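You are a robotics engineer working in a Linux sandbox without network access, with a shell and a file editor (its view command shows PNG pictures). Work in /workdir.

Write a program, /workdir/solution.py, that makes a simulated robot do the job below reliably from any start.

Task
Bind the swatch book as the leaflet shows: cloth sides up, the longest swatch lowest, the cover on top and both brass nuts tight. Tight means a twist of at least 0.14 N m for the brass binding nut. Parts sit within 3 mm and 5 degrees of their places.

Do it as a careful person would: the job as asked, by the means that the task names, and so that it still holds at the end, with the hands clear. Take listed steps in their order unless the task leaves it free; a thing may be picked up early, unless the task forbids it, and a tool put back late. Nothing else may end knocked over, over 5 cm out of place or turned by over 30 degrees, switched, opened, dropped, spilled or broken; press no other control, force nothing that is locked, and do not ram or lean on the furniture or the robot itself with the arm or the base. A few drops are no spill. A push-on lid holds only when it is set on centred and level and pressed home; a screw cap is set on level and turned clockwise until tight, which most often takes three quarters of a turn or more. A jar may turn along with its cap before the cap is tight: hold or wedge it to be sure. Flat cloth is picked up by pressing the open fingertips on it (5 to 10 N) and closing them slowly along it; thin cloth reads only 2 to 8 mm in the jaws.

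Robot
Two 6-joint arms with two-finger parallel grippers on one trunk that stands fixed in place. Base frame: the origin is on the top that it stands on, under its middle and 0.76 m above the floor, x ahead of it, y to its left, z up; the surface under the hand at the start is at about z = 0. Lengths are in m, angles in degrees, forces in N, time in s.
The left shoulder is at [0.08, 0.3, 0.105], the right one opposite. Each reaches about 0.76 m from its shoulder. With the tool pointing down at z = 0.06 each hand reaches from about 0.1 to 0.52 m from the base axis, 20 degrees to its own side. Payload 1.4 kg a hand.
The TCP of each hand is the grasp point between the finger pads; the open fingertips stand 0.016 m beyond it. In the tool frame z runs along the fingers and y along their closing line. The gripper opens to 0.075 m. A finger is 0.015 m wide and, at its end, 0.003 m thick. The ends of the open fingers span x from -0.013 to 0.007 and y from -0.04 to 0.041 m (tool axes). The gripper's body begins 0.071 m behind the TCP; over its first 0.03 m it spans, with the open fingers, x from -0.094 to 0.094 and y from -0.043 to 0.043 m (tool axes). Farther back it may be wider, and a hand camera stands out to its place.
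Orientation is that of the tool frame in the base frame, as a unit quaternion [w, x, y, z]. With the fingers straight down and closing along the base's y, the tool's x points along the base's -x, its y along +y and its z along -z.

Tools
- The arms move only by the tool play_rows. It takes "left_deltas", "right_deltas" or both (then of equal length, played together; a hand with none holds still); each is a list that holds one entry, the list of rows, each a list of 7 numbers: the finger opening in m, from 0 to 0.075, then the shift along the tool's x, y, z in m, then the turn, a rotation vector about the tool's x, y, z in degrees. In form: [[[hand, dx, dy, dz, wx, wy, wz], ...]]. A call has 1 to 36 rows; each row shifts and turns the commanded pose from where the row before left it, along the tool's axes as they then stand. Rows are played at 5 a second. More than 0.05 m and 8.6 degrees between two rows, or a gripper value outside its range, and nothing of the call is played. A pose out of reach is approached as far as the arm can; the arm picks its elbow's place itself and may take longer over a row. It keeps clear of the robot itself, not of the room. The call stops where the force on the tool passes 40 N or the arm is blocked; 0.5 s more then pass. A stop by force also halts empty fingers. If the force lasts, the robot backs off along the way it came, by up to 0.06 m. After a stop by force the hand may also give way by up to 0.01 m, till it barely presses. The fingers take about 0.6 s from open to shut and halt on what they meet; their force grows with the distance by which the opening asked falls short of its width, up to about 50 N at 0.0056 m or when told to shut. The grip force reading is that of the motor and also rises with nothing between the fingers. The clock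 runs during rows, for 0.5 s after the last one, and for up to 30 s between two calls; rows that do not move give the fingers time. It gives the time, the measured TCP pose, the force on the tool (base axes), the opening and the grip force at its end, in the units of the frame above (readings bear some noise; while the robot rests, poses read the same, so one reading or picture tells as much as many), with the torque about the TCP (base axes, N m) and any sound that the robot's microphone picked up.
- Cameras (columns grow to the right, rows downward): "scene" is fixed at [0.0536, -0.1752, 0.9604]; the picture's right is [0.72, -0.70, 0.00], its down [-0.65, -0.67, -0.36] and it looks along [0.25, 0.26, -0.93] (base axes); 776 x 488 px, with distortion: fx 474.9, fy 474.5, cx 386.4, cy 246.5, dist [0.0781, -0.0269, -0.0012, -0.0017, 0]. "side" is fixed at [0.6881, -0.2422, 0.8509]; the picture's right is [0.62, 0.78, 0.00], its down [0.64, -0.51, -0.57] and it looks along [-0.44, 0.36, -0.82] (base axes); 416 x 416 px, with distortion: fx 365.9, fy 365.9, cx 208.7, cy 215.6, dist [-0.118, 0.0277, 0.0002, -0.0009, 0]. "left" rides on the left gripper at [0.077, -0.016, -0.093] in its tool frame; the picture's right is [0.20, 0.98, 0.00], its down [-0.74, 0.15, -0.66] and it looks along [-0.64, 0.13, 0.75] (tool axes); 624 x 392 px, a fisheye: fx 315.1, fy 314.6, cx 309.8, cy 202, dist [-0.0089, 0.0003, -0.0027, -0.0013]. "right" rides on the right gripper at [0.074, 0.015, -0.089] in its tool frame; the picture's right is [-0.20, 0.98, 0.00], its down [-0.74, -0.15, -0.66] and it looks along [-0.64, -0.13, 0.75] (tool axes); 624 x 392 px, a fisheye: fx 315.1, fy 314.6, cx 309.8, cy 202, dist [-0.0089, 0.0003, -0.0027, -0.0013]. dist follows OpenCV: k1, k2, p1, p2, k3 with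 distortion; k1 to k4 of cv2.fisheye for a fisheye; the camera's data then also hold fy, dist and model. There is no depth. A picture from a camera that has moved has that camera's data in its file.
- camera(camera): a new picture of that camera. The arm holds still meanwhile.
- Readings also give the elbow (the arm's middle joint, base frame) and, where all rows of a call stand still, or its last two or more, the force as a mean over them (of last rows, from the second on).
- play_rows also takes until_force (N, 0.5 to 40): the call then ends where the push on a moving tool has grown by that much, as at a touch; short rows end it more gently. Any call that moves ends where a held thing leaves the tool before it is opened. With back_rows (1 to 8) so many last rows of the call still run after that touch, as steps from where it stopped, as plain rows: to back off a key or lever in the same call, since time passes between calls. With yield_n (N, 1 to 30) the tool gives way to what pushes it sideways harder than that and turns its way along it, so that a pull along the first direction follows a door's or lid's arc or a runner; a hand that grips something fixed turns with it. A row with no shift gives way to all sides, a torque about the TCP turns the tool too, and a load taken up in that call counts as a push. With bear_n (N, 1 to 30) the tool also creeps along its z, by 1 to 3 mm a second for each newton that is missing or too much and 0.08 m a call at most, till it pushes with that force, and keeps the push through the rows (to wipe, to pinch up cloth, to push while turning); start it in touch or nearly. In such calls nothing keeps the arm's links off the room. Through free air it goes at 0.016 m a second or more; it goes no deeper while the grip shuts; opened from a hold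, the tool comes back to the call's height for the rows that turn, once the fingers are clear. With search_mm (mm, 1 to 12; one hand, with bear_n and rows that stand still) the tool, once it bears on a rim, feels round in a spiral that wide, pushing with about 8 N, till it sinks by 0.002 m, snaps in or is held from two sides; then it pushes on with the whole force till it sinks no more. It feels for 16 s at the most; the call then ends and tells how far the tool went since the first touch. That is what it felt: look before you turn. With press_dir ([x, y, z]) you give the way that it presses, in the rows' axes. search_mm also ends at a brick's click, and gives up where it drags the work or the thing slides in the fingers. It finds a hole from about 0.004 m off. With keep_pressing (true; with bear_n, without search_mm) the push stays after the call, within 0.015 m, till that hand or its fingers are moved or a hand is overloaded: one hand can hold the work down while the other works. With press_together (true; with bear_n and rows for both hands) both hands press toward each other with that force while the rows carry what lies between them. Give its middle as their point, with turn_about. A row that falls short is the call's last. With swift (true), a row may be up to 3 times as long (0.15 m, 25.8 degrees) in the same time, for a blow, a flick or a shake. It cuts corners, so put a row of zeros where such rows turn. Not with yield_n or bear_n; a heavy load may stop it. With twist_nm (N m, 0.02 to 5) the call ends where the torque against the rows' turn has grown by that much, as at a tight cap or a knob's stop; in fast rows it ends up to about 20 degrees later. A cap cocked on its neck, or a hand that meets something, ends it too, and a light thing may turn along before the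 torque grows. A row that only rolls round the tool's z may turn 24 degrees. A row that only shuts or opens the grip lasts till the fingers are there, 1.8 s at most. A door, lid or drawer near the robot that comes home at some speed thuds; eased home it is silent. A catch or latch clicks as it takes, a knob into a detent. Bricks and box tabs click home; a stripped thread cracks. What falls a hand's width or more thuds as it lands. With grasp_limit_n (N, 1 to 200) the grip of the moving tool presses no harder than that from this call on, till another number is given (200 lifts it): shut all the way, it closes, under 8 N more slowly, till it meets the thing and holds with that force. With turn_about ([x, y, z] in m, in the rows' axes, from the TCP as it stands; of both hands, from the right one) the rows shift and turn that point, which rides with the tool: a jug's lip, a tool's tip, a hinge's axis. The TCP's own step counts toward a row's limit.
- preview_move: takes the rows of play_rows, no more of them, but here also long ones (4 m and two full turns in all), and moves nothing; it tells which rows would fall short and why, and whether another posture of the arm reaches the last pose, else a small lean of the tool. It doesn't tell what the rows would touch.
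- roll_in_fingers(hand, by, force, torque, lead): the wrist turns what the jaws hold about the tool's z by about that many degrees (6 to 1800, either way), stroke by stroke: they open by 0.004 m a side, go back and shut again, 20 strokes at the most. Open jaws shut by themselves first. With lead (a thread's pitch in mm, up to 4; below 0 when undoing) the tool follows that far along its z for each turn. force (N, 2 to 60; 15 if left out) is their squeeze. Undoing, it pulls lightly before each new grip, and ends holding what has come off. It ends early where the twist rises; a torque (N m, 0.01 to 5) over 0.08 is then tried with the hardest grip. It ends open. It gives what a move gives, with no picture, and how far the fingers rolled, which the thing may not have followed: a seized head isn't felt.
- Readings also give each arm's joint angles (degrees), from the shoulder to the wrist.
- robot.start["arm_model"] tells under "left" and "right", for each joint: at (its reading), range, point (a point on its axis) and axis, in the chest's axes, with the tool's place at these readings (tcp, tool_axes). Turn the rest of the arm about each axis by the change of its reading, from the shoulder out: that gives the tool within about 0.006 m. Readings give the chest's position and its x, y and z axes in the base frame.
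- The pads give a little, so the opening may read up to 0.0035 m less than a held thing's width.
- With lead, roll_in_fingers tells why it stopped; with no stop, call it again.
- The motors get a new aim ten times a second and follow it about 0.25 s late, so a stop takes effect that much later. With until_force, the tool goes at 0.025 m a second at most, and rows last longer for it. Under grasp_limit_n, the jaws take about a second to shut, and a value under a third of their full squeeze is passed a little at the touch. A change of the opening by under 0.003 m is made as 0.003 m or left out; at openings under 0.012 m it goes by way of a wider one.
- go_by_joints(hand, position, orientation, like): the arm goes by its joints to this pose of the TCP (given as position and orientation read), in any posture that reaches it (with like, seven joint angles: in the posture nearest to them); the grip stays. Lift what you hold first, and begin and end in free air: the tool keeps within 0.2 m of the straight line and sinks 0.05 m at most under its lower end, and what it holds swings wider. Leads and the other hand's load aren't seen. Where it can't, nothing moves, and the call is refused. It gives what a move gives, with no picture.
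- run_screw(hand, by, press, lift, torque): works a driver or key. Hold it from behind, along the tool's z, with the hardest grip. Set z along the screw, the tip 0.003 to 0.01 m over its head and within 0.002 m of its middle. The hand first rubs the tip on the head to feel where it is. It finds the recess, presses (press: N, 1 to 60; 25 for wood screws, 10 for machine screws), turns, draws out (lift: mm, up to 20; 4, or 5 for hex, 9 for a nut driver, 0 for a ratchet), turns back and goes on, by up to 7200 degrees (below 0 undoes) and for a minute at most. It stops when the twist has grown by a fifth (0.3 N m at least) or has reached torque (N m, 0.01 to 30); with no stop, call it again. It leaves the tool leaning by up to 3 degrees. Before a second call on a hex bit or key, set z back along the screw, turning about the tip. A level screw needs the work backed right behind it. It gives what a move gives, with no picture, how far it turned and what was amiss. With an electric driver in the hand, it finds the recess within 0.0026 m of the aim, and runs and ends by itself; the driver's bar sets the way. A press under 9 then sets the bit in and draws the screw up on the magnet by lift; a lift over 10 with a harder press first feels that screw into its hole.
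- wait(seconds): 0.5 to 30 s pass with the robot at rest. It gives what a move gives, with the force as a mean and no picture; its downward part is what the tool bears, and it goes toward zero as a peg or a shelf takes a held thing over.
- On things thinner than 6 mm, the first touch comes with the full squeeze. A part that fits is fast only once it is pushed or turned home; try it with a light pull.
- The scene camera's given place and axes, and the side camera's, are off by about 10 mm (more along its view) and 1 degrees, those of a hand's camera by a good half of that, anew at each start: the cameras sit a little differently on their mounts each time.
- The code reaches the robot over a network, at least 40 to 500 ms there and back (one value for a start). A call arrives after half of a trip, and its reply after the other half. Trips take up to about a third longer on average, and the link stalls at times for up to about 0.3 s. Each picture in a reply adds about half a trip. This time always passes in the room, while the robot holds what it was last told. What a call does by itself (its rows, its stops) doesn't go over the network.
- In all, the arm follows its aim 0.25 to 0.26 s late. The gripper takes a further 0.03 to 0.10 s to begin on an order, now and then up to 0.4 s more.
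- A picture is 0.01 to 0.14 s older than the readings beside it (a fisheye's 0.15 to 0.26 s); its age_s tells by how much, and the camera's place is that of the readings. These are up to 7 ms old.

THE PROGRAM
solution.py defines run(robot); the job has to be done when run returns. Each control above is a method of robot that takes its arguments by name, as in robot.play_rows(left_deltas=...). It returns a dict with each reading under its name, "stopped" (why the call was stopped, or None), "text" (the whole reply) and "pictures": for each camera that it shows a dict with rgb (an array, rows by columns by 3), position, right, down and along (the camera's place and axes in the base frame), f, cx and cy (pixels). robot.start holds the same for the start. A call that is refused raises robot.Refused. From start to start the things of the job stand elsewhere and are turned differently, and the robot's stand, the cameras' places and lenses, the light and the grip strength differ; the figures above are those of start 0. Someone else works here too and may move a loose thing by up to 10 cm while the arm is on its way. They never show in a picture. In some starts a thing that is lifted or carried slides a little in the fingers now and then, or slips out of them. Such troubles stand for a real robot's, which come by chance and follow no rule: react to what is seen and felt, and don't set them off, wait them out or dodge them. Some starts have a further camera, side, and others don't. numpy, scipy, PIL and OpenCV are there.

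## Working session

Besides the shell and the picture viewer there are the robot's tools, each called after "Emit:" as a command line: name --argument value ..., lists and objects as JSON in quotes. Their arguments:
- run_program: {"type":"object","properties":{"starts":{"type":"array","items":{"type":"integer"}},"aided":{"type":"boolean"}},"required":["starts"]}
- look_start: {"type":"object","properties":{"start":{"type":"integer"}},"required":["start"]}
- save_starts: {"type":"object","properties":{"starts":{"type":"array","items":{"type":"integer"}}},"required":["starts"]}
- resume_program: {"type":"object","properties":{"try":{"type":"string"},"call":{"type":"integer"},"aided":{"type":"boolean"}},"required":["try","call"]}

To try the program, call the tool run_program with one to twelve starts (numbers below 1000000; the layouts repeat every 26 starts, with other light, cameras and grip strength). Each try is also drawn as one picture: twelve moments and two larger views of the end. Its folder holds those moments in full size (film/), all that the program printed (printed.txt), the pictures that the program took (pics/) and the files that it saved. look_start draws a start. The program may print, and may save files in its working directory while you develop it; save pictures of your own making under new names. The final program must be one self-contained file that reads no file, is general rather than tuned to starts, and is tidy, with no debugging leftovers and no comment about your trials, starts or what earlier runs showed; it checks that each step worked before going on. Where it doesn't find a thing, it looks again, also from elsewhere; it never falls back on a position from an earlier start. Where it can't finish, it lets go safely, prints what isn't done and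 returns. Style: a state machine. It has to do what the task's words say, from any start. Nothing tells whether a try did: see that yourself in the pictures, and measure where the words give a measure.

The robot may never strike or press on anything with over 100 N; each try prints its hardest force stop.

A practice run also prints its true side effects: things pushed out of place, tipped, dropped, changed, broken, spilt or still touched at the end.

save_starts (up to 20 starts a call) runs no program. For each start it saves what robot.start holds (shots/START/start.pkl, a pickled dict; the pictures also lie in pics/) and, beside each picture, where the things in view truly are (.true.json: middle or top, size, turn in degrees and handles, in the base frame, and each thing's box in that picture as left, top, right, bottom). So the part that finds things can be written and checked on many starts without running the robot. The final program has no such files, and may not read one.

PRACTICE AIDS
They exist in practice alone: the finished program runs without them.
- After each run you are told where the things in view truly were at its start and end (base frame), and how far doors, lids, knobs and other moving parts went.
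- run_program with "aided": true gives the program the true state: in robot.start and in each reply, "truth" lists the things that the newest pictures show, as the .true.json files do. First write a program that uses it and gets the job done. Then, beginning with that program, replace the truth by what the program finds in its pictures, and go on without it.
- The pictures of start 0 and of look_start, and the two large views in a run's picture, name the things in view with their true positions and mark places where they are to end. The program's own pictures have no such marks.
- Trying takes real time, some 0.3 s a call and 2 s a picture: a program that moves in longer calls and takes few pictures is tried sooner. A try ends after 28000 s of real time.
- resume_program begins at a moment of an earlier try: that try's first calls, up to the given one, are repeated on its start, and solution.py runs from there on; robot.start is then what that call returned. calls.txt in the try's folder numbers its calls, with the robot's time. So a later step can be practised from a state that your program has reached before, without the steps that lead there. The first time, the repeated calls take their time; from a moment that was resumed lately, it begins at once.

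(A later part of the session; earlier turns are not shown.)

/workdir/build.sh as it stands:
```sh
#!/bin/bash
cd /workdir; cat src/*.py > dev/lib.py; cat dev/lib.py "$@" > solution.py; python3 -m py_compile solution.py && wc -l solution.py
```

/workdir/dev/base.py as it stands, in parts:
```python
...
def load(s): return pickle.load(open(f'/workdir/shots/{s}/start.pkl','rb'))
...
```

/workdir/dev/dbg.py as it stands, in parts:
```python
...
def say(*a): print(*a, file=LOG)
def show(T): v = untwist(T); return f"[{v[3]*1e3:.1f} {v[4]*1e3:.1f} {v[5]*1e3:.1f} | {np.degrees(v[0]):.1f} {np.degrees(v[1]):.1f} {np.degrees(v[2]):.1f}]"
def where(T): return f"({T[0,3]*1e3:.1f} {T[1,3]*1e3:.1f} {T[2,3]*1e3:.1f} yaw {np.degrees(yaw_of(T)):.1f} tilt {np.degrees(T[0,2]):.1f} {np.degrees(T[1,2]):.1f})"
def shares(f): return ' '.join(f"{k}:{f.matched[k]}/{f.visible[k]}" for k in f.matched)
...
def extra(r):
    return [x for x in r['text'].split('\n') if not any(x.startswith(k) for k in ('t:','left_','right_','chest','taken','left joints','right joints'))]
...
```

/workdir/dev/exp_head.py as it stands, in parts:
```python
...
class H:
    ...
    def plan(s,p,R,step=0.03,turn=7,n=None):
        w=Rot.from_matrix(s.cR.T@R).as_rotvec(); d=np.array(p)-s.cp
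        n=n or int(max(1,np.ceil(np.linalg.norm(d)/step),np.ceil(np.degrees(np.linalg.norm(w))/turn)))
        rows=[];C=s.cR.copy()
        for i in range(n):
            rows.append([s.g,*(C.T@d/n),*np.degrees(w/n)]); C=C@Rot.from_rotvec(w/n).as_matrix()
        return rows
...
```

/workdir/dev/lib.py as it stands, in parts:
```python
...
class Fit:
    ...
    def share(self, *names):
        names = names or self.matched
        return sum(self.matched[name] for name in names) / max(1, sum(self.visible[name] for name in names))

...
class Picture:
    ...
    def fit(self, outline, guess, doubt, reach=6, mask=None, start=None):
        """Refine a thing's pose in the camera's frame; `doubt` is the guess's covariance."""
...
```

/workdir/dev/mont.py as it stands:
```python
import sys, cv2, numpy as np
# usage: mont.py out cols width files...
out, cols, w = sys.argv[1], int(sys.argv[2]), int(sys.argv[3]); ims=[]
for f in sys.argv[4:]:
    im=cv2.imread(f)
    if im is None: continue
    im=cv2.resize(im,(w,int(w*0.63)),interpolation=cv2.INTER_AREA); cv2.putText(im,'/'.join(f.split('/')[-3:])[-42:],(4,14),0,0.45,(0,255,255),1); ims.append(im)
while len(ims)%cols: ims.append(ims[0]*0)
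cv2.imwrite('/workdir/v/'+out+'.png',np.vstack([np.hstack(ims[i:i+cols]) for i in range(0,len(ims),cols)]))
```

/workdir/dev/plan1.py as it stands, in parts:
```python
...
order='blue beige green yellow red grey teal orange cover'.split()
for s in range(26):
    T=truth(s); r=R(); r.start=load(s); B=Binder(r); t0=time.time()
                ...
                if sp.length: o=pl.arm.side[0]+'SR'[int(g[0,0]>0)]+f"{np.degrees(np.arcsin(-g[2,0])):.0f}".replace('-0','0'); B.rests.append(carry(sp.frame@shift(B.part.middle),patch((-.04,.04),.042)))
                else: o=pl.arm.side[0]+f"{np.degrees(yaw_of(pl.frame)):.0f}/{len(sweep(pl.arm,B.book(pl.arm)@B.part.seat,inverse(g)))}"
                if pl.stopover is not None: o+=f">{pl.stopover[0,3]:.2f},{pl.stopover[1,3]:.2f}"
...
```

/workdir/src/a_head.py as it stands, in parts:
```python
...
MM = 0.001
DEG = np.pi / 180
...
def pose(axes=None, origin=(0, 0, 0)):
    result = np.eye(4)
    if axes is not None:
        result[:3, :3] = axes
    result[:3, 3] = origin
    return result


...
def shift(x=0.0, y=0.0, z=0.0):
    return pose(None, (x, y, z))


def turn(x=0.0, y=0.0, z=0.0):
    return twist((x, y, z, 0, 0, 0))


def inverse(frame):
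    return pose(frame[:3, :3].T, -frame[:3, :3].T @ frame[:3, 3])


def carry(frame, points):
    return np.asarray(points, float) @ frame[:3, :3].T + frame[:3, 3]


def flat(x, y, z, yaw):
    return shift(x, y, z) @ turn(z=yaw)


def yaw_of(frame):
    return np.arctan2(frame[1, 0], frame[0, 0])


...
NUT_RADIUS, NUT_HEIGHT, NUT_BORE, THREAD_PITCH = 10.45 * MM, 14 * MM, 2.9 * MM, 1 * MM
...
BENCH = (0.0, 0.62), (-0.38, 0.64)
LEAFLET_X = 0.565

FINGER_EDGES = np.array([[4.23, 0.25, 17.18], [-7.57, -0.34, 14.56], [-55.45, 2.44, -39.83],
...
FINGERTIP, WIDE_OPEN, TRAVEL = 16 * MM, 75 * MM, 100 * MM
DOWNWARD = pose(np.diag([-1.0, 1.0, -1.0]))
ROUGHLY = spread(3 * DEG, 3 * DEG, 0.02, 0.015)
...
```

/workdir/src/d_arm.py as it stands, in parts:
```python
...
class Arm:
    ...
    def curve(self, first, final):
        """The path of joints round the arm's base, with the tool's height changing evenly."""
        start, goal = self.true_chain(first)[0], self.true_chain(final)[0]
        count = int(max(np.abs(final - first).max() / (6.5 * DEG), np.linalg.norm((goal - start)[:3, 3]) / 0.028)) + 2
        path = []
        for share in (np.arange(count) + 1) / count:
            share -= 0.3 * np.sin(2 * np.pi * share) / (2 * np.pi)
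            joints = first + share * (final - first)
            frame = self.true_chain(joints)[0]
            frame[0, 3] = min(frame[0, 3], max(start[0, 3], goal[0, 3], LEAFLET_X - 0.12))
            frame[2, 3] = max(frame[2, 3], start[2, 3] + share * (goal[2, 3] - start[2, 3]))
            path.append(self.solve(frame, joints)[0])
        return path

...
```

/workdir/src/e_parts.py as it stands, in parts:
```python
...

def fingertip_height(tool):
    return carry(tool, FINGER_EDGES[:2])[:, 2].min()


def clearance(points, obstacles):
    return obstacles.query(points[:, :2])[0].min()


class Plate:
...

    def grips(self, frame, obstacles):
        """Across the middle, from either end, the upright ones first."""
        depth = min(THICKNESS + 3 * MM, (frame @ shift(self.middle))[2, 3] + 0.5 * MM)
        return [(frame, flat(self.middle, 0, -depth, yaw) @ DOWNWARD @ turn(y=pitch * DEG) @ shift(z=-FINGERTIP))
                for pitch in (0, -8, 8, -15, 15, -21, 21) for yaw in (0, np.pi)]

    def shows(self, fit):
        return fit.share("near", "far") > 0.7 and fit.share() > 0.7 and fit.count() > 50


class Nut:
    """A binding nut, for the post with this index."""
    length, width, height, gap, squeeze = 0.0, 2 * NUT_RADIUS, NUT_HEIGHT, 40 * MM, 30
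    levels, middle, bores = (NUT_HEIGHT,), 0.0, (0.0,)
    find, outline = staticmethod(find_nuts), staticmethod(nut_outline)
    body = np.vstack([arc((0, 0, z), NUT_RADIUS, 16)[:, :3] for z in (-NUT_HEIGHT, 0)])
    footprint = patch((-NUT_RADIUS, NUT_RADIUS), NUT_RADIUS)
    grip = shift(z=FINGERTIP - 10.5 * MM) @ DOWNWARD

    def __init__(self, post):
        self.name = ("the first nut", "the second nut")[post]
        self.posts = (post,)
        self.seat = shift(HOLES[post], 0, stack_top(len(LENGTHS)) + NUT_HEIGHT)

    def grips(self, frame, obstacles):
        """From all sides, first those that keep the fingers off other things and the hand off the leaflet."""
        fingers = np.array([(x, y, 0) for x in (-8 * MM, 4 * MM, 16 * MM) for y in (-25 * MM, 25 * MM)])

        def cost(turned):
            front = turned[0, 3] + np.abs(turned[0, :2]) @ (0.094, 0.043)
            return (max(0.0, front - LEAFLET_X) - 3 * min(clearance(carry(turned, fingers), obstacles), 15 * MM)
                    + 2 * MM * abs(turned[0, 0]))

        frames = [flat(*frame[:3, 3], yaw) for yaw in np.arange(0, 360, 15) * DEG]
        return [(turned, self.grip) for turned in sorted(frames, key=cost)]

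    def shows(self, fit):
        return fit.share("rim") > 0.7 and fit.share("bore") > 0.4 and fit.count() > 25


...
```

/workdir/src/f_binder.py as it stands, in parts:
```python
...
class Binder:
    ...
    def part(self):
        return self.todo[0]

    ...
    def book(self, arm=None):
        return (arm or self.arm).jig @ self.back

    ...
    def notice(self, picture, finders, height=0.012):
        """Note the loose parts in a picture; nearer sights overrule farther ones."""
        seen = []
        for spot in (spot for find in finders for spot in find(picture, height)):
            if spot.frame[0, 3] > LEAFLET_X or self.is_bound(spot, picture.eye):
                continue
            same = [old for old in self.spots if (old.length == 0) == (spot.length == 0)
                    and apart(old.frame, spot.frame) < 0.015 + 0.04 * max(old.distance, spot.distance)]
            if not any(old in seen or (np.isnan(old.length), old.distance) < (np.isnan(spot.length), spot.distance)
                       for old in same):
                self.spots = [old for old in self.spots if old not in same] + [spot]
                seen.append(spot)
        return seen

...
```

```bash
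cd /workdir && python3 - <<'EOF'
s=open('src/e_parts.py').read()
a=s.index("    def grips(self, frame, obstacles):\n        \"\"\"From all"); b=s.index("    def shows(self, fit):\n        return fit.share(\"rim\")")
s=s[:a]+'''    def grips(self, frame, obstacles):
        """From all sides, first those that keep the fingers off other things and the hand off the leaflet."""
        fingers = np.array([(x, y, 0) for x in (-8 * MM, 4 * MM, 16 * MM) for y in (-25 * MM, 25 * MM)])

        def cost(option):
            turned, grip = option
            past_leaflet = (carry(turned @ grip, HAND) @ (1, 0, -LEAFLET_LEAN)).max() - LEAFLET_FOOT
            room = min(clearance(carry(turned, fingers), obstacles), 15 * MM)
            return 2 * max(0.0, past_leaflet) - 3 * room + 0.04 * abs(grip[2, 0]) + 2 * MM * abs(turned[0, 0])

        frames = [flat(*frame[:3, 3], yaw) for yaw in np.arange(0, 360, 15) * DEG]
        grips = [pinch(0, self.depth, 0, pitch * DEG) for pitch in (0, -10, 10, -20, 20)]
        return sorted(product(frames, grips), key=cost)

'''+s[b:]
s=s.replace("    grip = shift(z=FINGERTIP - 10.5 * MM) @ DOWNWARD\n","")
s=s.replace("levels, middle, bores = (NUT_HEIGHT,), 0.0, (0.0,)","levels, middle, depth, bores = (NUT_HEIGHT,), 0.0, 10.5 * MM, (0.0,)")
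s=s.replace('''        return [(frame, flat(self.middle, 0, -depth, yaw) @ DOWNWARD @ turn(y=pitch * DEG) @ shift(z=-FINGERTIP))
''','''        return [(frame, pinch(self.middle, depth, yaw, pitch * DEG))
''')
s=s.replace('''def fingertip_height''','''def pinch(x, depth, yaw, pitch):
    """The grip that has the fingertips this deep below the part's top face."""
    return flat(x, 0, -depth, yaw) @ DOWNWARD @ turn(y=pitch) @ shift(z=-FINGERTIP)


def fingertip_height''')
open('src/e_parts.py','w').write(s)
s=open('src/a_head.py').read()
s=s.replace("LEAFLET_X = 0.565\n","LEAFLET_FOOT, LEAFLET_LEAN = 0.52, 0.5\n")
s=s.replace("DOWNWARD = pose(","HAND = np.array(list(product((-0.094, 0.094), (-0.043, 0.043), (-0.071, -0.12))))\nDOWNWARD = pose(")
open('src/a_head.py','w').write(s)
s=open('src/d_arm.py').read()
s=s.replace("LEAFLET_X - 0.12","LEAFLET_FOOT - 0.07")
open('src/d_arm.py','w').write(s)
s=open('src/f_binder.py').read()
s=s.replace("spot.frame[0, 3] > LEAFLET_X or","spot.frame[0, 3] > LEAFLET_FOOT + 0.045 or")
open('src/f_binder.py','w').write(s)
s=open('dev/plan1.py').read()
s=s.replace('''f"{np.degrees(yaw_of(pl.frame)):.0f}/''','''f"{np.degrees(yaw_of(pl.frame)):.0f}p{np.degrees(np.arcsin(-g[2,0])):.0f}/''').replace("range(26)","(2,4,8,9,18,20,24)")
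open('dev/plan1.py','w').write(s)
EOF
cat > dev/log.py <<'EOF'


# ---- dev logging
import copy, os
STATES = 'prepare locate_jig survey choose approach grasp set_down line_up thread lay_down inspect press screw_down regrip tighten recover give_up finish'.split()
class Proxy:
    def __init__(s, robot, n=0): s.r, s.n, s.start, s.Refused, s.t, s.truth, s.pics = robot, n, robot.start, robot.Refused, 0, [], 0
    def __getattr__(s, name):
        def call(**k):
            s.n += 1; r = getattr(s.r, name)(**k); s.t = r.get('t', s.t)
            if name == 'camera': s.truth = r.get('truth', [])
            elif r['stopped'] or [x for x in extra(r) if x.strip()]: say('    !', s.n, name, {a: b for a, b in k.items() if 'deltas' not in a}, ' / '.join(extra(r))[:300])
            return r
        return call
def checkpoint(B, name):
    robot = B.robot; B.robot = None
    for a in B.arms.values(): a.robot = None; a.reply = {k: v for k, v in a.reply.items() if k not in ('pictures', 'arm_model')}
    os.makedirs('cp', exist_ok=True); pickle.dump((name, B), open(f'cp/{robot.n}.pkl', 'wb'))
    B.robot = robot
    for a in B.arms.values(): a.robot = robot
def wrap(cls, name, before=None, after=None):
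    if not hasattr(cls, name): return
    f = getattr(cls, name)
    def g(self, *a, **k):
        if before: before(self, *a)
        try: r = f(self, *a, **k)
        except Setback as e:
            if name in STATES: say('  SETBACK', e)
            raise
        if after: after(self, r, *a)
        return r
    g.__name__ = name; setattr(cls, name, g)
def enter(name):
    def before(B):
        say(f"{B.robot.t:6.1f} #{B.robot.n} {name} [{len(B.done)}] {B.arm.side}")
        if name in ('choose', 'line_up', 'screw_down', 'tighten', 'thread'): checkpoint(B, name)
    return before
for n in STATES: wrap(Binder, n, enter(n))
def truly(B):
    out = []
    for x in B.robot.truth:
        if B.todo and (B.part.length and abs(x['size'][0] - B.part.length) < .002 and 'swatch' in x['name'] or not B.part.length and 'binding nut' in x['name']):
            out.append(f"TRUE({x['centre'][0]*1e3:.0f} {x['centre'][1]*1e3:.0f} {x['centre'][2]*1e3:.0f} yaw {x['yaw']:.0f} tilt {x['tilt']})")
    return ' '.join(out)
def mid(B, T): return where(T @ shift(B.part.middle, 0, -B.part.height / 2))
LAST = {}
wrap(Picture, 'fit', None, lambda p, r, *a: LAST.setdefault('fits', []).append(r) if len(LAST.get('fits', [])) < 500 else None)
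def clear(*a): LAST['fits'] = []
def best(): return max(LAST['fits'], key=lambda f: f.score)
wrap(Binder, 'notice', None, lambda B, r, *a: say('    seen', ' '.join(f"{s.length*1e3:.0f}@({s.frame[0,3]*1e3:.0f},{s.frame[1,3]*1e3:.0f},{s.frame[2,3]*1e3:.0f},{np.degrees(yaw_of(s.frame)):.0f})" for s in r)))
wrap(Binder, 'plan_for', None, lambda B, r, *a: say('    plan', r.arm.side, where(r.frame), 'SR'[int(r.grip[0,0] > 0)], round(np.degrees(np.arcsin(-r.grip[2,0]))), '' if r.stopover is None else 'via ' + where(r.stopover)))
wrap(Binder, 'measure', clear, lambda B, r, *a: say('    measure', mid(B, r), shares(best()), truly(B)))
wrap(Binder, 'see_held', clear, lambda B, r: say('    held', show(B.plan.grip @ B.held @ shift(B.part.middle)).replace('[', f'[mid {B.part.middle*1e3:.0f}: '), 'at', show(inverse(B.book() @ B.part.seat) @ B.arm.tool @ B.held), shares(best()), f"op {B.arm.opening*1e3:.1f}", truly(B)))
wrap(Binder, 'see_book', clear, lambda B, r, *a: say('    book', where(B.arm.jig), 'back', show(B.back), shares(LAST['fits'][0]), shares(r)))
wrap(Arm, 'settle', None, lambda A, r, goal, *a: say('    settled', show(inverse(goal) @ A.tool), 'trim', np.degrees(A.trim)))
def after_inspect(B):
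    pass
_tick = Binder.tick_off
def tick(B):
    say('    DONE', B.part.name, shares(best()), show(inverse(B.book() @ B.part.seat) @ B.arm.tool @ B.arm.mount @ best().in_camera), truly(B)); _tick(B)
Binder.tick_off = tick
wrap(Binder, 'inspect', clear)
RESUME = None
def run(robot):
    if RESUME:
        name, B = pickle.load(open(RESUME, 'rb')); B.robot = Proxy(robot, int(os.path.basename(RESUME)[:-4]))
        for a in B.arms.values(): a.robot = B.robot
        B.prepare = getattr(B, name)
        _cp = checkpoint
        def first():
            del B.prepare; return getattr(B, name)
        B.prepare = first
    else: B = Binder(Proxy(robot))
    B.run(); say('END', B.robot.t, B.robot.n)
EOF
./build.sh && python3 dev/plan1.py && ./build.sh dev/dbg.py dev/log.py
```

```text
1300 solution.py
 2 0.16 lS15  |lR0   |lS0   |lS8   |lS0   |rR0>0.15,0.12|lS8   |lS0   |lS0   |l75p-10/27|l90p-0/27 3.0s
 4 0.06 rR8   |lS0   |lS0   |lS8   |lS0   |rR8   |rR8   |lS0   |lS0   |l90p-0/27|l-75p20/27 2.1s
 8 0.06 rR8   |lS-8  |lS0   |rR8   |lS0   |rR8   |rR8   |lS0   |lS0   |l90p-10/27|l-90p-0/27 1.7s
 9 0.06 rR8   |lS0   |lS0   |rR8   |lS0   |rR8   |rR8   |lS0   |lS0   |l-105p-20/27|l90p-0/27 1.6s
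18 0.19 lS15  |lR0   |lS0   |lS0   |lS0   |rR0>0.15,0.12|lS0   |lS0   |lS0   |l90p-0/27|r-90p-0/0>0.18,0.14 12.4s
20 0.06 rR8   |lS0   |lS0   |rR8   |lS0   |rR8   |rR8   |lS0   |lS8   |l-150p-0/27|r75p20/25>0.18,0.12 4.3s
24 0.16 lS15  |lS0   |lS0   |lS8   |lS0   |lS21  |lS8   |lS0   |lS0   |l-165p-10/27|l-90p-0/27 6.3s
1393 solution.py
```

Emit:
run_program --starts '[0,1,2,25]' --aided true

```text
start 0: the program crashed; ended at 29 s after 15 calls; force stops 0; side effects: none; picture: runs/010_start0/film.png
truly, at the start (base frame, m): blue canvas swatch middle [0.349, -0.154, 0.015], turned -84.0 degrees; beige canvas swatch middle [0.205, 0.372, 0.015], turned -112.0 degrees; green canvas swatch middle [0.442, 0.278, 0.015], turned -112.0 degrees; yellow canvas swatch middle [0.18, -0.172, 0.015], turned -84.0 degrees; red canvas swatch middle [0.284, 0.341, 0.015], turned -112.0 degrees; grey canvas swatch middle [0.433, -0.145, 0.015], turned -84.0 degrees; teal canvas swatch middle [0.264, -0.163, 0.015], turned -84.0 degrees; orange canvas swatch middle [0.363, 0.31, 0.015], turned -112.0 degrees; swatch book cover middle [0.443, 0.063, 0.015], turned -102.0 degrees; brass binding nut middle [0.37, 0.063, 0.007], turned -168.0 degrees; brass binding nut middle [0.2, 0.138, 0.007], turned -106.0 degrees; swatch rest middle [0.323, 0.325, 0.007], turned -112.0 degrees; rain hood middle [0.36, -0.4, 0.016], turned 0.0 degrees; swatch rest middle [0.306, -0.158, 0.007], turned -84.0 degrees; cracked louver middle [0.23, -0.41, 0.017], turned 0.0 degrees; knurled hood nut middle [0.5, -0.49, 0.012], turned 0.0 degrees
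truly, at the end (base frame, m): blue canvas swatch middle [0.349, -0.154, 0.015], turned -84.0 degrees; beige canvas swatch middle [0.205, 0.372, 0.015], turned -112.0 degrees; green canvas swatch middle [0.442, 0.278, 0.015], turned -112.0 degrees; yellow canvas swatch middle [0.18, -0.172, 0.015], turned -84.0 degrees; red canvas swatch middle [0.284, 0.341, 0.015], turned -112.0 degrees; grey canvas swatch middle [0.433, -0.145, 0.015], turned -84.0 degrees; teal canvas swatch middle [0.264, -0.163, 0.015], turned -84.0 degrees; orange canvas swatch middle [0.363, 0.31, 0.015], turned -112.0 degrees; swatch book cover middle [0.443, 0.063, 0.015], turned -102.0 degrees; brass binding nut middle [0.37, 0.063, 0.007], turned -168.0 degrees; brass binding nut middle [0.2, 0.138, 0.007], turned -106.0 degrees; cracked louver middle [0.23, -0.41, 0.017], turned 0.0 degrees; swatch rest middle [0.323, 0.325, 0.007], turned -112.0 degrees; rain hood middle [0.36, -0.4, 0.016], turned 0.0 degrees; swatch rest middle [0.306, -0.158, 0.007], turned -84.0 degrees; cover pole middle [0.38, -0.55, 0.099], turned 0.0 degrees
Traceback (most recent call last):
  File "solution.py", line 895, in run
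    state = state()
  File "solution.py", line 1344, in g
    if before: before(self, *a)
               ~~~~~~^^^^^^^^^^
  File "solution.py", line 1355, in before
    if name in ('choose', 'line_up', 'screw_down', 'tighten', 'thread'): checkpoint(B, name)
                                                                         ~~~~~~~~~~^^^^^^^^^
  File "solution.py", line 1337, in checkpoint
    os.makedirs('cp', exist_ok=True); pickle.dump((name, B), open(f'cp/{robot.n}.pkl', 'wb'))
                                      ~~~~~~~~~~~^^^^^^^^^^^^^^^^^^^^^^^^^^^^^^^^^^^^^^^^^^^^
_pickle.PicklingError: Can't pickle <class '<run_path>.Binder'>: import of module '<run_path>' failed

During handling of the above exception, another exception occurred:

Traceback (most recent call last):
  File "solution.py", line 1393, in run
    B.run(); say('END', B.robot.t, B.robot.n)
    ~~~~~^^
  File "solution.py", line 896, in run
    except (Setback, self.robot.Refused) as trouble:
                     ^^^^^^^^^^^^^^^^^^
AttributeError: 'NoneType' object has no attribute 'Refused'

start 1: the program crashed; ended at 35 s after 17 calls; force stops 0; side effects: none; picture: runs/010_start1/film.png
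truly, at the start (base frame, m): blue canvas swatch middle [0.323, -0.097, 0.015], turned -74.0 degrees; beige canvas swatch middle [0.229, 0.398, 0.015], turned -89.0 degrees; green canvas swatch middle [0.484, 0.403, 0.015], turned -89.0 degrees; yellow canvas swatch middle [0.16, -0.145, 0.015], turned -74.0 degrees; red canvas swatch middle [0.314, 0.4, 0.015], turned -89.0 degrees; grey canvas swatch middle [0.404, -0.074, 0.015], turned -74.0 degrees; teal canvas swatch middle [0.241, -0.121, 0.015], turned -74.0 degrees; orange canvas swatch middle [0.399, 0.401, 0.015], turned -89.0 degrees; swatch book cover middle [0.437, 0.179, 0.015], turned -91.0 degrees; brass binding nut middle [0.17, 0.215, 0.007], turned -154.0 degrees; brass binding nut middle [0.361, 0.279, 0.007], turned -11.0 degrees; rain hood middle [0.36, -0.3, 0.016], turned 0.0 degrees; swatch rest middle [0.356, 0.401, 0.007], turned -89.0 degrees; swatch rest middle [0.437, 0.179, 0.007], turned -91.0 degrees; cover pole middle [0.38, -0.45, 0.099], turned 0.0 degrees; knurled hood nut middle [0.5, -0.39, 0.012], turned 0.0 degrees
truly, at the end (base frame, m): blue canvas swatch middle [0.323, -0.097, 0.015], turned -74.0 degrees; beige canvas swatch middle [0.229, 0.398, 0.015], turned -89.0 degrees; green canvas swatch middle [0.484, 0.403, 0.015], turned -89.0 degrees; yellow canvas swatch middle [0.16, -0.145, 0.015], turned -74.0 degrees; red canvas swatch middle [0.314, 0.4, 0.015], turned -89.0 degrees; grey canvas swatch middle [0.404, -0.074, 0.015], turned -74.0 degrees; teal canvas swatch middle [0.241, -0.121, 0.015], turned -74.0 degrees; orange canvas swatch middle [0.399, 0.401, 0.015], turned -89.0 degrees; swatch book cover middle [0.437, 0.179, 0.015], turned -91.0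 degrees; brass binding nut middle [0.17, 0.215, 0.007], turned -154.0 degrees; brass binding nut middle [0.361, 0.279, 0.007], turned -11.0 degrees; cracked louver middle [0.23, -0.31, 0.017], turned 0.0 degrees; rain hood middle [0.36, -0.3, 0.016], turned 0.0 degrees; cover pole middle [0.38, -0.45, 0.099], turned 0.0 degrees; scrap tray middle [0.215, -0.46, 0.014], turned 0.0 degrees; swatch rest middle [0.282, -0.11, 0.007], turned -74.0 degrees
Traceback (most recent call last):
  File "solution.py", line 895, in run
    state = state()
  File "solution.py", line 1344, in g
    if before: before(self, *a)
               ~~~~~~^^^^^^^^^^
  File "solution.py", line 1355, in before
    if name in ('choose', 'line_up', 'screw_down', 'tighten', 'thread'): checkpoint(B, name)
                                                                         ~~~~~~~~~~^^^^^^^^^
  File "solution.py", line 1337, in checkpoint
    os.makedirs('cp', exist_ok=True); pickle.dump((name, B), open(f'cp/{robot.n}.pkl', 'wb'))
                                      ~~~~~~~~~~~^^^^^^^^^^^^^^^^^^^^^^^^^^^^^^^^^^^^^^^^^^^^
_pickle.PicklingError: Can't pickle <class '<run_path>.Binder'>: import of module '<run_path>' failed

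During handling of the above exception, another exception occurred:

Traceback (most recent call last):
  File "solution.py", line 1393, in run
    B.run(); say('END', B.robot.t, B.robot.n)
    ~~~~~^^
  File "solution.py", line 896, in run
    except (Setback, self.robot.Refused) as trouble:
                     ^^^^^^^^^^^^^^^^^^
AttributeError: 'NoneType' object has no attribute 'Refused'

start 2: the program crashed; ended at 28 s after 15 calls; force stops 0; side effects: none; picture: runs/010_start2/film.png
truly, at the start (base frame, m): blue canvas swatch middle [0.314, -0.108, 0.015], turned -87.0 degrees; beige canvas swatch middle [0.172, 0.369, 0.015], turned -89.0 degrees; green canvas swatch middle [0.427, 0.373, 0.015], turned -89.0 degrees; yellow canvas swatch middle [0.144, -0.115, 0.015], turned -87.0 degrees; red canvas swatch middle [0.257, 0.37, 0.015], turned -89.0 degrees; grey canvas swatch middle [0.399, -0.104, 0.015], turned -87.0 degrees; teal canvas swatch middle [0.229, -0.112, 0.015], turned -87.0 degrees; orange canvas swatch middle [0.342, 0.371, 0.015], turned -89.0 degrees; swatch book cover middle [0.436, 0.123, 0.015], turned -106.0 degrees; brass binding nut middle [0.441, -0.012, 0.007], turned 2.0 degrees; brass binding nut middle [0.415, 0.205, 0.007], turned -3.0 degrees; rain hood middle [0.36, -0.3, 0.016], turned 0.0 degrees; swatch rest middle [0.299, 0.371, 0.007], turned -89.0 degrees; cover pole middle [0.38, -0.45, 0.099], turned 0.0 degrees; knurled hood nut middle [0.5, -0.39, 0.012], turned 0.0 degrees; cracked louver middle [0.23, -0.31, 0.017], turned 0.0 degrees
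truly, at the end (base frame, m): blue canvas swatch middle [0.314, -0.108, 0.015], turned -87.0 degrees; beige canvas swatch middle [0.172, 0.369, 0.015], turned -89.0 degrees; green canvas swatch middle [0.427, 0.373, 0.015], turned -89.0 degrees; yellow canvas swatch middle [0.144, -0.115, 0.015], turned -87.0 degrees; red canvas swatch middle [0.257, 0.37, 0.015], turned -89.0 degrees; grey canvas swatch middle [0.399, -0.104, 0.015], turned -87.0 degrees; teal canvas swatch middle [0.229, -0.112, 0.015], turned -87.0 degrees; orange canvas swatch middle [0.342, 0.371, 0.015], turned -89.0 degrees; swatch book cover middle [0.436, 0.123, 0.015], turned -106.0 degrees; brass binding nut middle [0.441, -0.012, 0.007], turned 2.0 degrees; brass binding nut middle [0.415, 0.205, 0.007], turned -3.0 degrees; cracked louver middle [0.23, -0.31, 0.017], turned 0.0 degrees; swatch rest middle [0.299, 0.371, 0.007], turned -89.0 degrees; rain hood middle [0.36, -0.3, 0.016], turned 0.0 degrees; cover pole middle [0.38, -0.45, 0.099], turned 0.0 degrees; scrap tray middle [0.215, -0.46, 0.014], turned 0.0 degrees
Traceback (most recent call last):
  File "solution.py", line 895, in run
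    state = state()
  File "solution.py", line 1344, in g
    if before: before(self, *a)
               ~~~~~~^^^^^^^^^^
  File "solution.py", line 1355, in before
    if name in ('choose', 'line_up', 'screw_down', 'tighten', 'thread'): checkpoint(B, name)
                                                                         ~~~~~~~~~~^^^^^^^^^
  File "solution.py", line 1337, in checkpoint
    os.makedirs('cp', exist_ok=True); pickle.dump((name, B), open(f'cp/{robot.n}.pkl', 'wb'))
                                      ~~~~~~~~~~~^^^^^^^^^^^^^^^^^^^^^^^^^^^^^^^^^^^^^^^^^^^^
_pickle.PicklingError: Can't pickle <class '<run_path>.Binder'>: import of module '<run_path>' failed

During handling of the above exception, another exception occurred:

Traceback (most recent call last):
  File "solution.py", line 1393, in run
    B.run(); say('END', B.robot.t, B.robot.n)
    ~~~~~^^
  File "solution.py", line 896, in run
    except (Setback, self.robot.Refused) as trouble:
                     ^^^^^^^^^^^^^^^^^^
AttributeError: 'NoneType' object has no attribute 'Refused'

start 25: the program crashed; ended at 41 s after 21 calls; force stops 0; side effects: none; picture: runs/010_start25/film.png
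truly, at the start (base frame, m): blue canvas swatch middle [0.36, -0.219, 0.015], turned -91.0 degrees; beige canvas swatch middle [0.209, 0.238, 0.015], turned -70.0 degrees; green canvas swatch middle [0.448, 0.326, 0.015], turned -70.0 degrees; yellow canvas swatch middle [0.19, -0.218, 0.015], turned -91.0 degrees; red canvas swatch middle [0.288, 0.268, 0.015], turned -70.0 degrees; grey canvas swatch middle [0.445, -0.22, 0.015], turned -91.0 degrees; teal canvas swatch middle [0.275, -0.218, 0.015], turned -91.0 degrees; orange canvas swatch middle [0.368, 0.297, 0.015], turned -70.0 degrees; swatch book cover middle [0.393, -0.035, 0.015], turned -94.0 degrees; brass binding nut middle [0.391, 0.158, 0.007], turned 124.0 degrees; brass binding nut middle [0.36, 0.087, 0.007], turned 88.0 degrees; swatch rest middle [0.328, 0.282, 0.007], turned -70.0 degrees; swatch rest middle [0.317, -0.219, 0.007], turned -91.0 degrees; swatch rest middle [0.393, -0.035, 0.007], turned -94.0 degrees; rain hood middle [0.36, -0.45, 0.016], turned 0.0 degrees; swatch book back middle [0.28, 0.01, 0.031], turned -90.0 degrees
truly, at the end (base frame, m): blue canvas swatch middle [0.36, -0.219, 0.015], turned -91.0 degrees; beige canvas swatch middle [0.209, 0.238, 0.015], turned -70.0 degrees; green canvas swatch middle [0.448, 0.326, 0.015], turned -70.0 degrees; yellow canvas swatch middle [0.19, -0.218, 0.015], turned -91.0 degrees; red canvas swatch middle [0.288, 0.268, 0.015], turned -70.0 degrees; grey canvas swatch middle [0.445, -0.22, 0.015], turned -91.0 degrees; teal canvas swatch middle [0.275, -0.218, 0.015], turned -91.0 degrees; orange canvas swatch middle [0.368, 0.297, 0.015], turned -70.0 degrees; swatch book cover middle [0.393, -0.035, 0.015], turned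 -94.0 degrees; brass binding nut middle [0.391, 0.158, 0.007], turned 124.0 degrees; brass binding nut middle [0.36, 0.087, 0.007], turned 88.0 degrees; swatch rest middle [0.317, -0.219, 0.007], turned -91.0 degrees; swatch rest middle [0.328, 0.282, 0.007], turned -70.0 degrees; cracked louver middle [0.23, -0.46, 0.017], turned 0.0 degrees; rain hood middle [0.36, -0.45, 0.016], turned 0.0 degrees; swatch book back middle [0.28, 0.01, 0.031], turned -90.0 degrees
Traceback (most recent call last):
  File "solution.py", line 895, in run
    state = state()
  File "solution.py", line 1344, in g
    if before: before(self, *a)
               ~~~~~~^^^^^^^^^^
  File "solution.py", line 1355, in before
    if name in ('choose', 'line_up', 'screw_down', 'tighten', 'thread'): checkpoint(B, name)
                                                                         ~~~~~~~~~~^^^^^^^^^
  File "solution.py", line 1337, in checkpoint
    os.makedirs('cp', exist_ok=True); pickle.dump((name, B), open(f'cp/{robot.n}.pkl', 'wb'))
                                      ~~~~~~~~~~~^^^^^^^^^^^^^^^^^^^^^^^^^^^^^^^^^^^^^^^^^^^^
_pickle.PicklingError: Can't pickle <class '<run_path>.Binder'>: import of module '<run_path>' failed

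During handling of the above exception, another exception occurred:

Traceback (most recent call last):
  File "solution.py", line 1393, in run
    B.run(); say('END', B.robot.t, B.robot.n)
    ~~~~~^^
  File "solution.py", line 896, in run
    except (Setback, self.robot.Refused) as trouble:
                     ^^^^^^^^^^^^^^^^^^
AttributeError: 'NoneType' object has no attribute 'Refused'
```

```bash
cd /workdir && python3 - <<'EOF'
s=open('dev/log.py').read()
s=s.replace("RESUME = None\n","""import types
_m = sys.modules['sol'] = types.ModuleType('sol')
for _n in 'Binder Arm Plate Nut Plan Spot Fit Picture plate_outline'.split():
    globals()[_n].__module__ = 'sol'; setattr(_m, _n, globals()[_n])
RESUME = None
""")
open('dev/log.py','w').write(s)
EOF
./build.sh dev/dbg.py dev/log.py; cat runs/010_start1/log.txt runs/010_start25/log.txt; cat runs/010_start0/calls.txt | head -20
```

```text
1397 solution.py
   0.0 #0 prepare [0] left
   0.0 #0 locate_jig [0] left
  16.6 #7 survey [0] left
    seen 142@(149,-108,17,-74) 109@(235,-99,17,-73) 118@(391,-43,21,-74) 172@(306,-43,16,-73)
    seen 
    seen 86@(430,195,21,-90) 0@(356,285,15,0) 0@(169,219,16,0)
    seen 98@(396,418,13,-88) 153@(480,448,15,-88)
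    seen 164@(222,446,19,-89) 132@(310,431,13,-89)
  34.2 #17 choose [0] left
   0.0 #0 prepare [0] left
   0.0 #0 locate_jig [0] left
  15.8 #7 survey [0] left
    seen 140@(186,-179,17,-91) 107@(270,-197,15,-91) 116@(433,-187,22,-92) 85@(382,-23,23,-94) 175@(357,-165,14,-92)
    seen 0@(356,91,12,0)
    seen 0@(387,161,7,0)
    seen nan@(190,282,14,-70) 97@(360,310,10,-70)
    seen 151@(425,368,13,-69)
    seen 98@(360,308,10,-70) 150@(424,361,15,-70)
    seen 163@(189,278,16,-70) 131@(275,293,10,-70) 0@(385,156,11,0)
  40.5 #21 choose [0] left
1 4.5 s play_rows
2 8.7 s play_rows
3 8.8 s camera
4 11.8 s play_rows
5 12.0 s camera
6 16.2 s play_rows
7 16.4 s camera
8 19.9 s play_rows
9 20.1 s camera
10 22.6 s play_rows
11 22.8 s camera
12 25.8 s play_rows
13 25.9 s camera
14 28.8 s play_rows
15 28.9 s camera
```

Emit:
run_program --starts '[1]' --aided true

```text
start 1: the program ran to its end; ended at 642 s after 273 calls; force stops 0; side effects: none; picture: runs/011_start1/film.png
truly, at the start (base frame, m): blue canvas swatch middle [0.323, -0.097, 0.015], turned -74.0 degrees; beige canvas swatch middle [0.229, 0.398, 0.015], turned -89.0 degrees; green canvas swatch middle [0.484, 0.403, 0.015], turned -89.0 degrees; yellow canvas swatch middle [0.16, -0.145, 0.015], turned -74.0 degrees; red canvas swatch middle [0.314, 0.4, 0.015], turned -89.0 degrees; grey canvas swatch middle [0.404, -0.074, 0.015], turned -74.0 degrees; teal canvas swatch middle [0.241, -0.121, 0.015], turned -74.0 degrees; orange canvas swatch middle [0.399, 0.401, 0.015], turned -89.0 degrees; swatch book cover middle [0.437, 0.179, 0.015], turned -91.0 degrees; brass binding nut middle [0.17, 0.215, 0.007], turned -154.0 degrees; brass binding nut middle [0.361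, 0.279, 0.007], turned -11.0 degrees; rain hood middle [0.36, -0.3, 0.016], turned 0.0 degrees; swatch rest middle [0.356, 0.401, 0.007], turned -89.0 degrees; swatch rest middle [0.437, 0.179, 0.007], turned -91.0 degrees; cover pole middle [0.38, -0.45, 0.099], turned 0.0 degrees; knurled hood nut middle [0.5, -0.39, 0.012], turned 0.0 degrees
truly, at the end (base frame, m): blue canvas swatch middle [0.279, 0.163, 0.013], turned -89.0 degrees; beige canvas swatch middle [0.229, 0.398, 0.015], turned -89.0 degrees; green canvas swatch middle [0.484, 0.403, 0.015], turned -89.0 degrees; yellow canvas swatch middle [0.16, -0.145, 0.015], turned -74.0 degrees; red canvas swatch middle [0.314, 0.4, 0.015], turned -89.0 degrees; grey canvas swatch middle [0.404, -0.074, 0.015], turned -74.0 degrees; teal canvas swatch middle [0.241, -0.121, 0.015], turned -74.0 degrees; orange canvas swatch middle [0.399, 0.401, 0.015], turned -89.0 degrees; swatch book cover middle [0.437, 0.179, 0.015], turned -91.0 degrees; brass binding nut middle [0.17, 0.215, 0.007], turned -154.0 degrees; brass binding nut middle [0.361, 0.279, 0.007], turned -11.0 degrees; cracked louver middle [0.23, -0.31, 0.017], turned 0.0 degrees; rain hood middle [0.36, -0.3, 0.016], turned 0.0 degrees; swatch book back middle [0.279, 0.16, 0.031], turned -90.0 degrees; swatch rest middle [0.356, 0.401, 0.007], turned -89.0 degrees; cover pole middle [0.38, -0.45, 0.099], turned 0.0 degrees
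Setback with the swatch of 175 mm: it hangs on the posts
Setback with the swatch of 175 mm: it is not where it was seen
Setback with the swatch of 175 mm: it is not to be seen
Setback with the swatch of 175 mm: it is not where it was seen
Setback with the swatch of 175 mm: it is not where it was seen
Setback with the swatch of 175 mm: it is not where it was seen
Setback with the swatch of 175 mm: it is not to be seen
Setback with the swatch of 175 mm: it is not where it was seen
Setback with the swatch of 175 mm: it is not to be seen
Not done: the swatch of 175 mm, the swatch of 164 mm, the swatch of 153 mm, the swatch of 142 mm, the swatch of 131 mm, the swatch of 120 mm, the swatch of 109 mm, the swatch of 98 mm, the cover, the first nut, the second nut
```

```bash
cd /workdir; head -60 runs/011_start1/log.txt | cut -c1-260; ls runs/011_start1/pics | head -40 | tr '\n' ' '
```

```text
   0.0 #0 prepare [0] left
   0.0 #0 locate_jig [0] left
  16.7 #7 survey [0] left
    seen 141@(149,-108,17,-73) 109@(235,-99,17,-73) 119@(391,-42,21,-73) 180@(307,-43,14,-72)
    seen 
    seen 85@(428,196,21,-90) 0@(356,285,14,0) 0@(167,219,16,-0)
    seen 99@(395,419,12,-88) 153@(479,449,14,-88)
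    seen 132@(309,431,14,-88)
    seen 131@(311,432,14,-88)
    seen 86@(433,190,14,-91)
    seen 
    seen 
    seen 
    seen 
    seen 
  74.0 #31 choose [0] right
    plan left (306.5 -42.6 17.0 yaw -72.1 tilt 0.0 0.0) S 15 
  74.0 #31 approach [0] right
    seen 141@(149,-109,19,-74) 108@(236,-100,18,-73) 176@(307,-46,16,-74)
    measure (322.2 -94.3 15.0 yaw -73.6 tilt 0.0 0.0) spine:18/18 near:47/50 far:50/50 hole 0:18/20 hole 1:17/20 end:14/14 TRUE(323 -97 15 yaw -74 tilt 0)
    plan left (308.0 -45.9 17.0 yaw -73.6 tilt 0.0 0.0) S 15 
  80.1 #33 grasp [0] left
    measure (323.1 -93.6 15.1 yaw -73.5 tilt 0.0 0.0) spine:0/0 near:43/43 far:48/48 hole 0:0/0 hole 1:18/20 end:13/14 TRUE(323 -97 15 yaw -74 tilt 0)
  89.2 #38 line_up [0] left
    held [mid 51: 50.6 0.1 2.8 | -0.7 -0.1 -0.0] at [262.0 30.4 79.0 | -0.7 -0.7 16.1] spine:2/2 near:22/23 far:39/41 hole 0:18/20 hole 1:19/20 end:14/14 op 54.4 TRUE(323 -97 91 yaw -74 tilt 0)
    held [mid 51: 50.7 0.1 2.7 | -0.4 -0.1 -0.1] at [-29.7 40.3 61.9 | 0.4 -0.0 0.1] spine:2/2 near:21/22 far:36/41 hole 0:17/20 hole 1:17/20 end:13/14 op 54.4 TRUE(320 193 75 yaw -90 tilt 1)
    book (277.7 216.9 0.0 yaw -89.7 tilt 0.0 0.0) back [0.9 -0.0 0.0 | 0.0 0.0 0.2] inner:37/37 outer:34/34 post 0:25/32 post 1:29/32
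  94.8 #42 thread [0] left
    held [mid 51: 50.7 0.1 2.7 | -0.5 -0.2 -0.0] at [0.0 0.4 48.1 | 0.0 -0.3 -0.1] spine:2/2 near:22/23 far:40/41 hole 0:17/20 hole 1:17/20 end:12/14 op 54.4 TRUE(280 163 62 yaw -90 tilt 0)
    settled [-0.8 0.2 -0.1 | -0.0 0.0 0.0] trim [-0.2  -0.02 -0.12  0.03 -0.14 -0.16]
    held [mid 51: 50.7 0.1 2.7 | -0.6 -0.1 -0.0] at [-0.4 0.9 41.4 | 0.1 0.0 0.2] spine:2/2 near:22/23 far:40/41 hole 0:17/20 hole 1:17/20 end:13/14 op 54.4 TRUE(280 163 55 yaw -90 tilt 1)
 105.3 #50 lay_down [0] left
 110.2 #53 inspect [0] left
  SETBACK it hangs on the posts
  SETBACK it hangs on the posts
 113.0 #55 recover [0] left
 115.8 #57 choose [0] left
 115.8 #57 survey [0] left
    seen 142@(151,-108,18,-73) 108@(236,-98,18,-73) 119@(395,-43,19,-73)
    seen 
    seen 86@(430,196,20,-90) 0@(358,285,13,-0) 0@(169,221,18,-0)
    seen 99@(396,419,13,-88) 132@(310,433,13,-88)
    seen 163@(222,447,19,-89)
    seen 149@(468,442,22,-88)
    seen 88@(433,189,17,-91)
    seen 
    seen 
    seen 
    seen 
    seen 
 171.4 #81 choose [0] right
    plan left (222.0 447.0 17.0 yaw -88.9 tilt 0.0 0.0) R 0 
 171.4 #81 approach [0] right
    seen 98@(396,420,15,-88) 163@(224,447,17,-88)
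  SETBACK it is not where it was seen
 177.9 #83 recover [0] left
 180.7 #85 choose [0] left
 180.7 #85 survey [0] left
    seen 142@(151,-108,17,-74) 121@(393,-42,21,-72) 109@(236,-98,17,-73)
    seen 
000_left.json 000_left.png 000_right.json 000_right.png 000_scene.json 000_scene.png 000_side.json 000_side.png 004_left.json 004_left.png 006_left.json 006_left.png 009_left.json 009_left.png 011_left.json 011_left.png 014_left.json 014_left.png 016_left.json 016_left.png 019_left.json 019_left.png 021_left.json 021_left.png 024_left.json 024_left.png 027_left.json 027_left.png 031_right.json 031_right.png 034_right.json 034_right.png 037_right.json 037_right.png 039_scene.json 039_scene.png 040_side.json 040_side.png 043_left.json 043_left.png 
```

```bash
cd /workdir; df -h . | tail -1; du -sh runs/011_start1; ls runs/011_start1/pics | grep png | sed -n 19,30p | tr '\n' ' '; cd runs/011_start1; python3 ../../dev/mont.py a 3 624 pics/016_left.png pics/019_left.png pics/021_left.png $(ls pics/*left.png | sed -n 11,16p)
```

```text
/dev/vda        252G  2.3G   79G   3% /
57M	runs/011_start1
040_side.png 043_left.png 045_left.png 050_left.png 054_left.png 056_left.png 064_left.png 070_left.png 075_left.png 077_left.png 079_left.png 082_left.png 
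```

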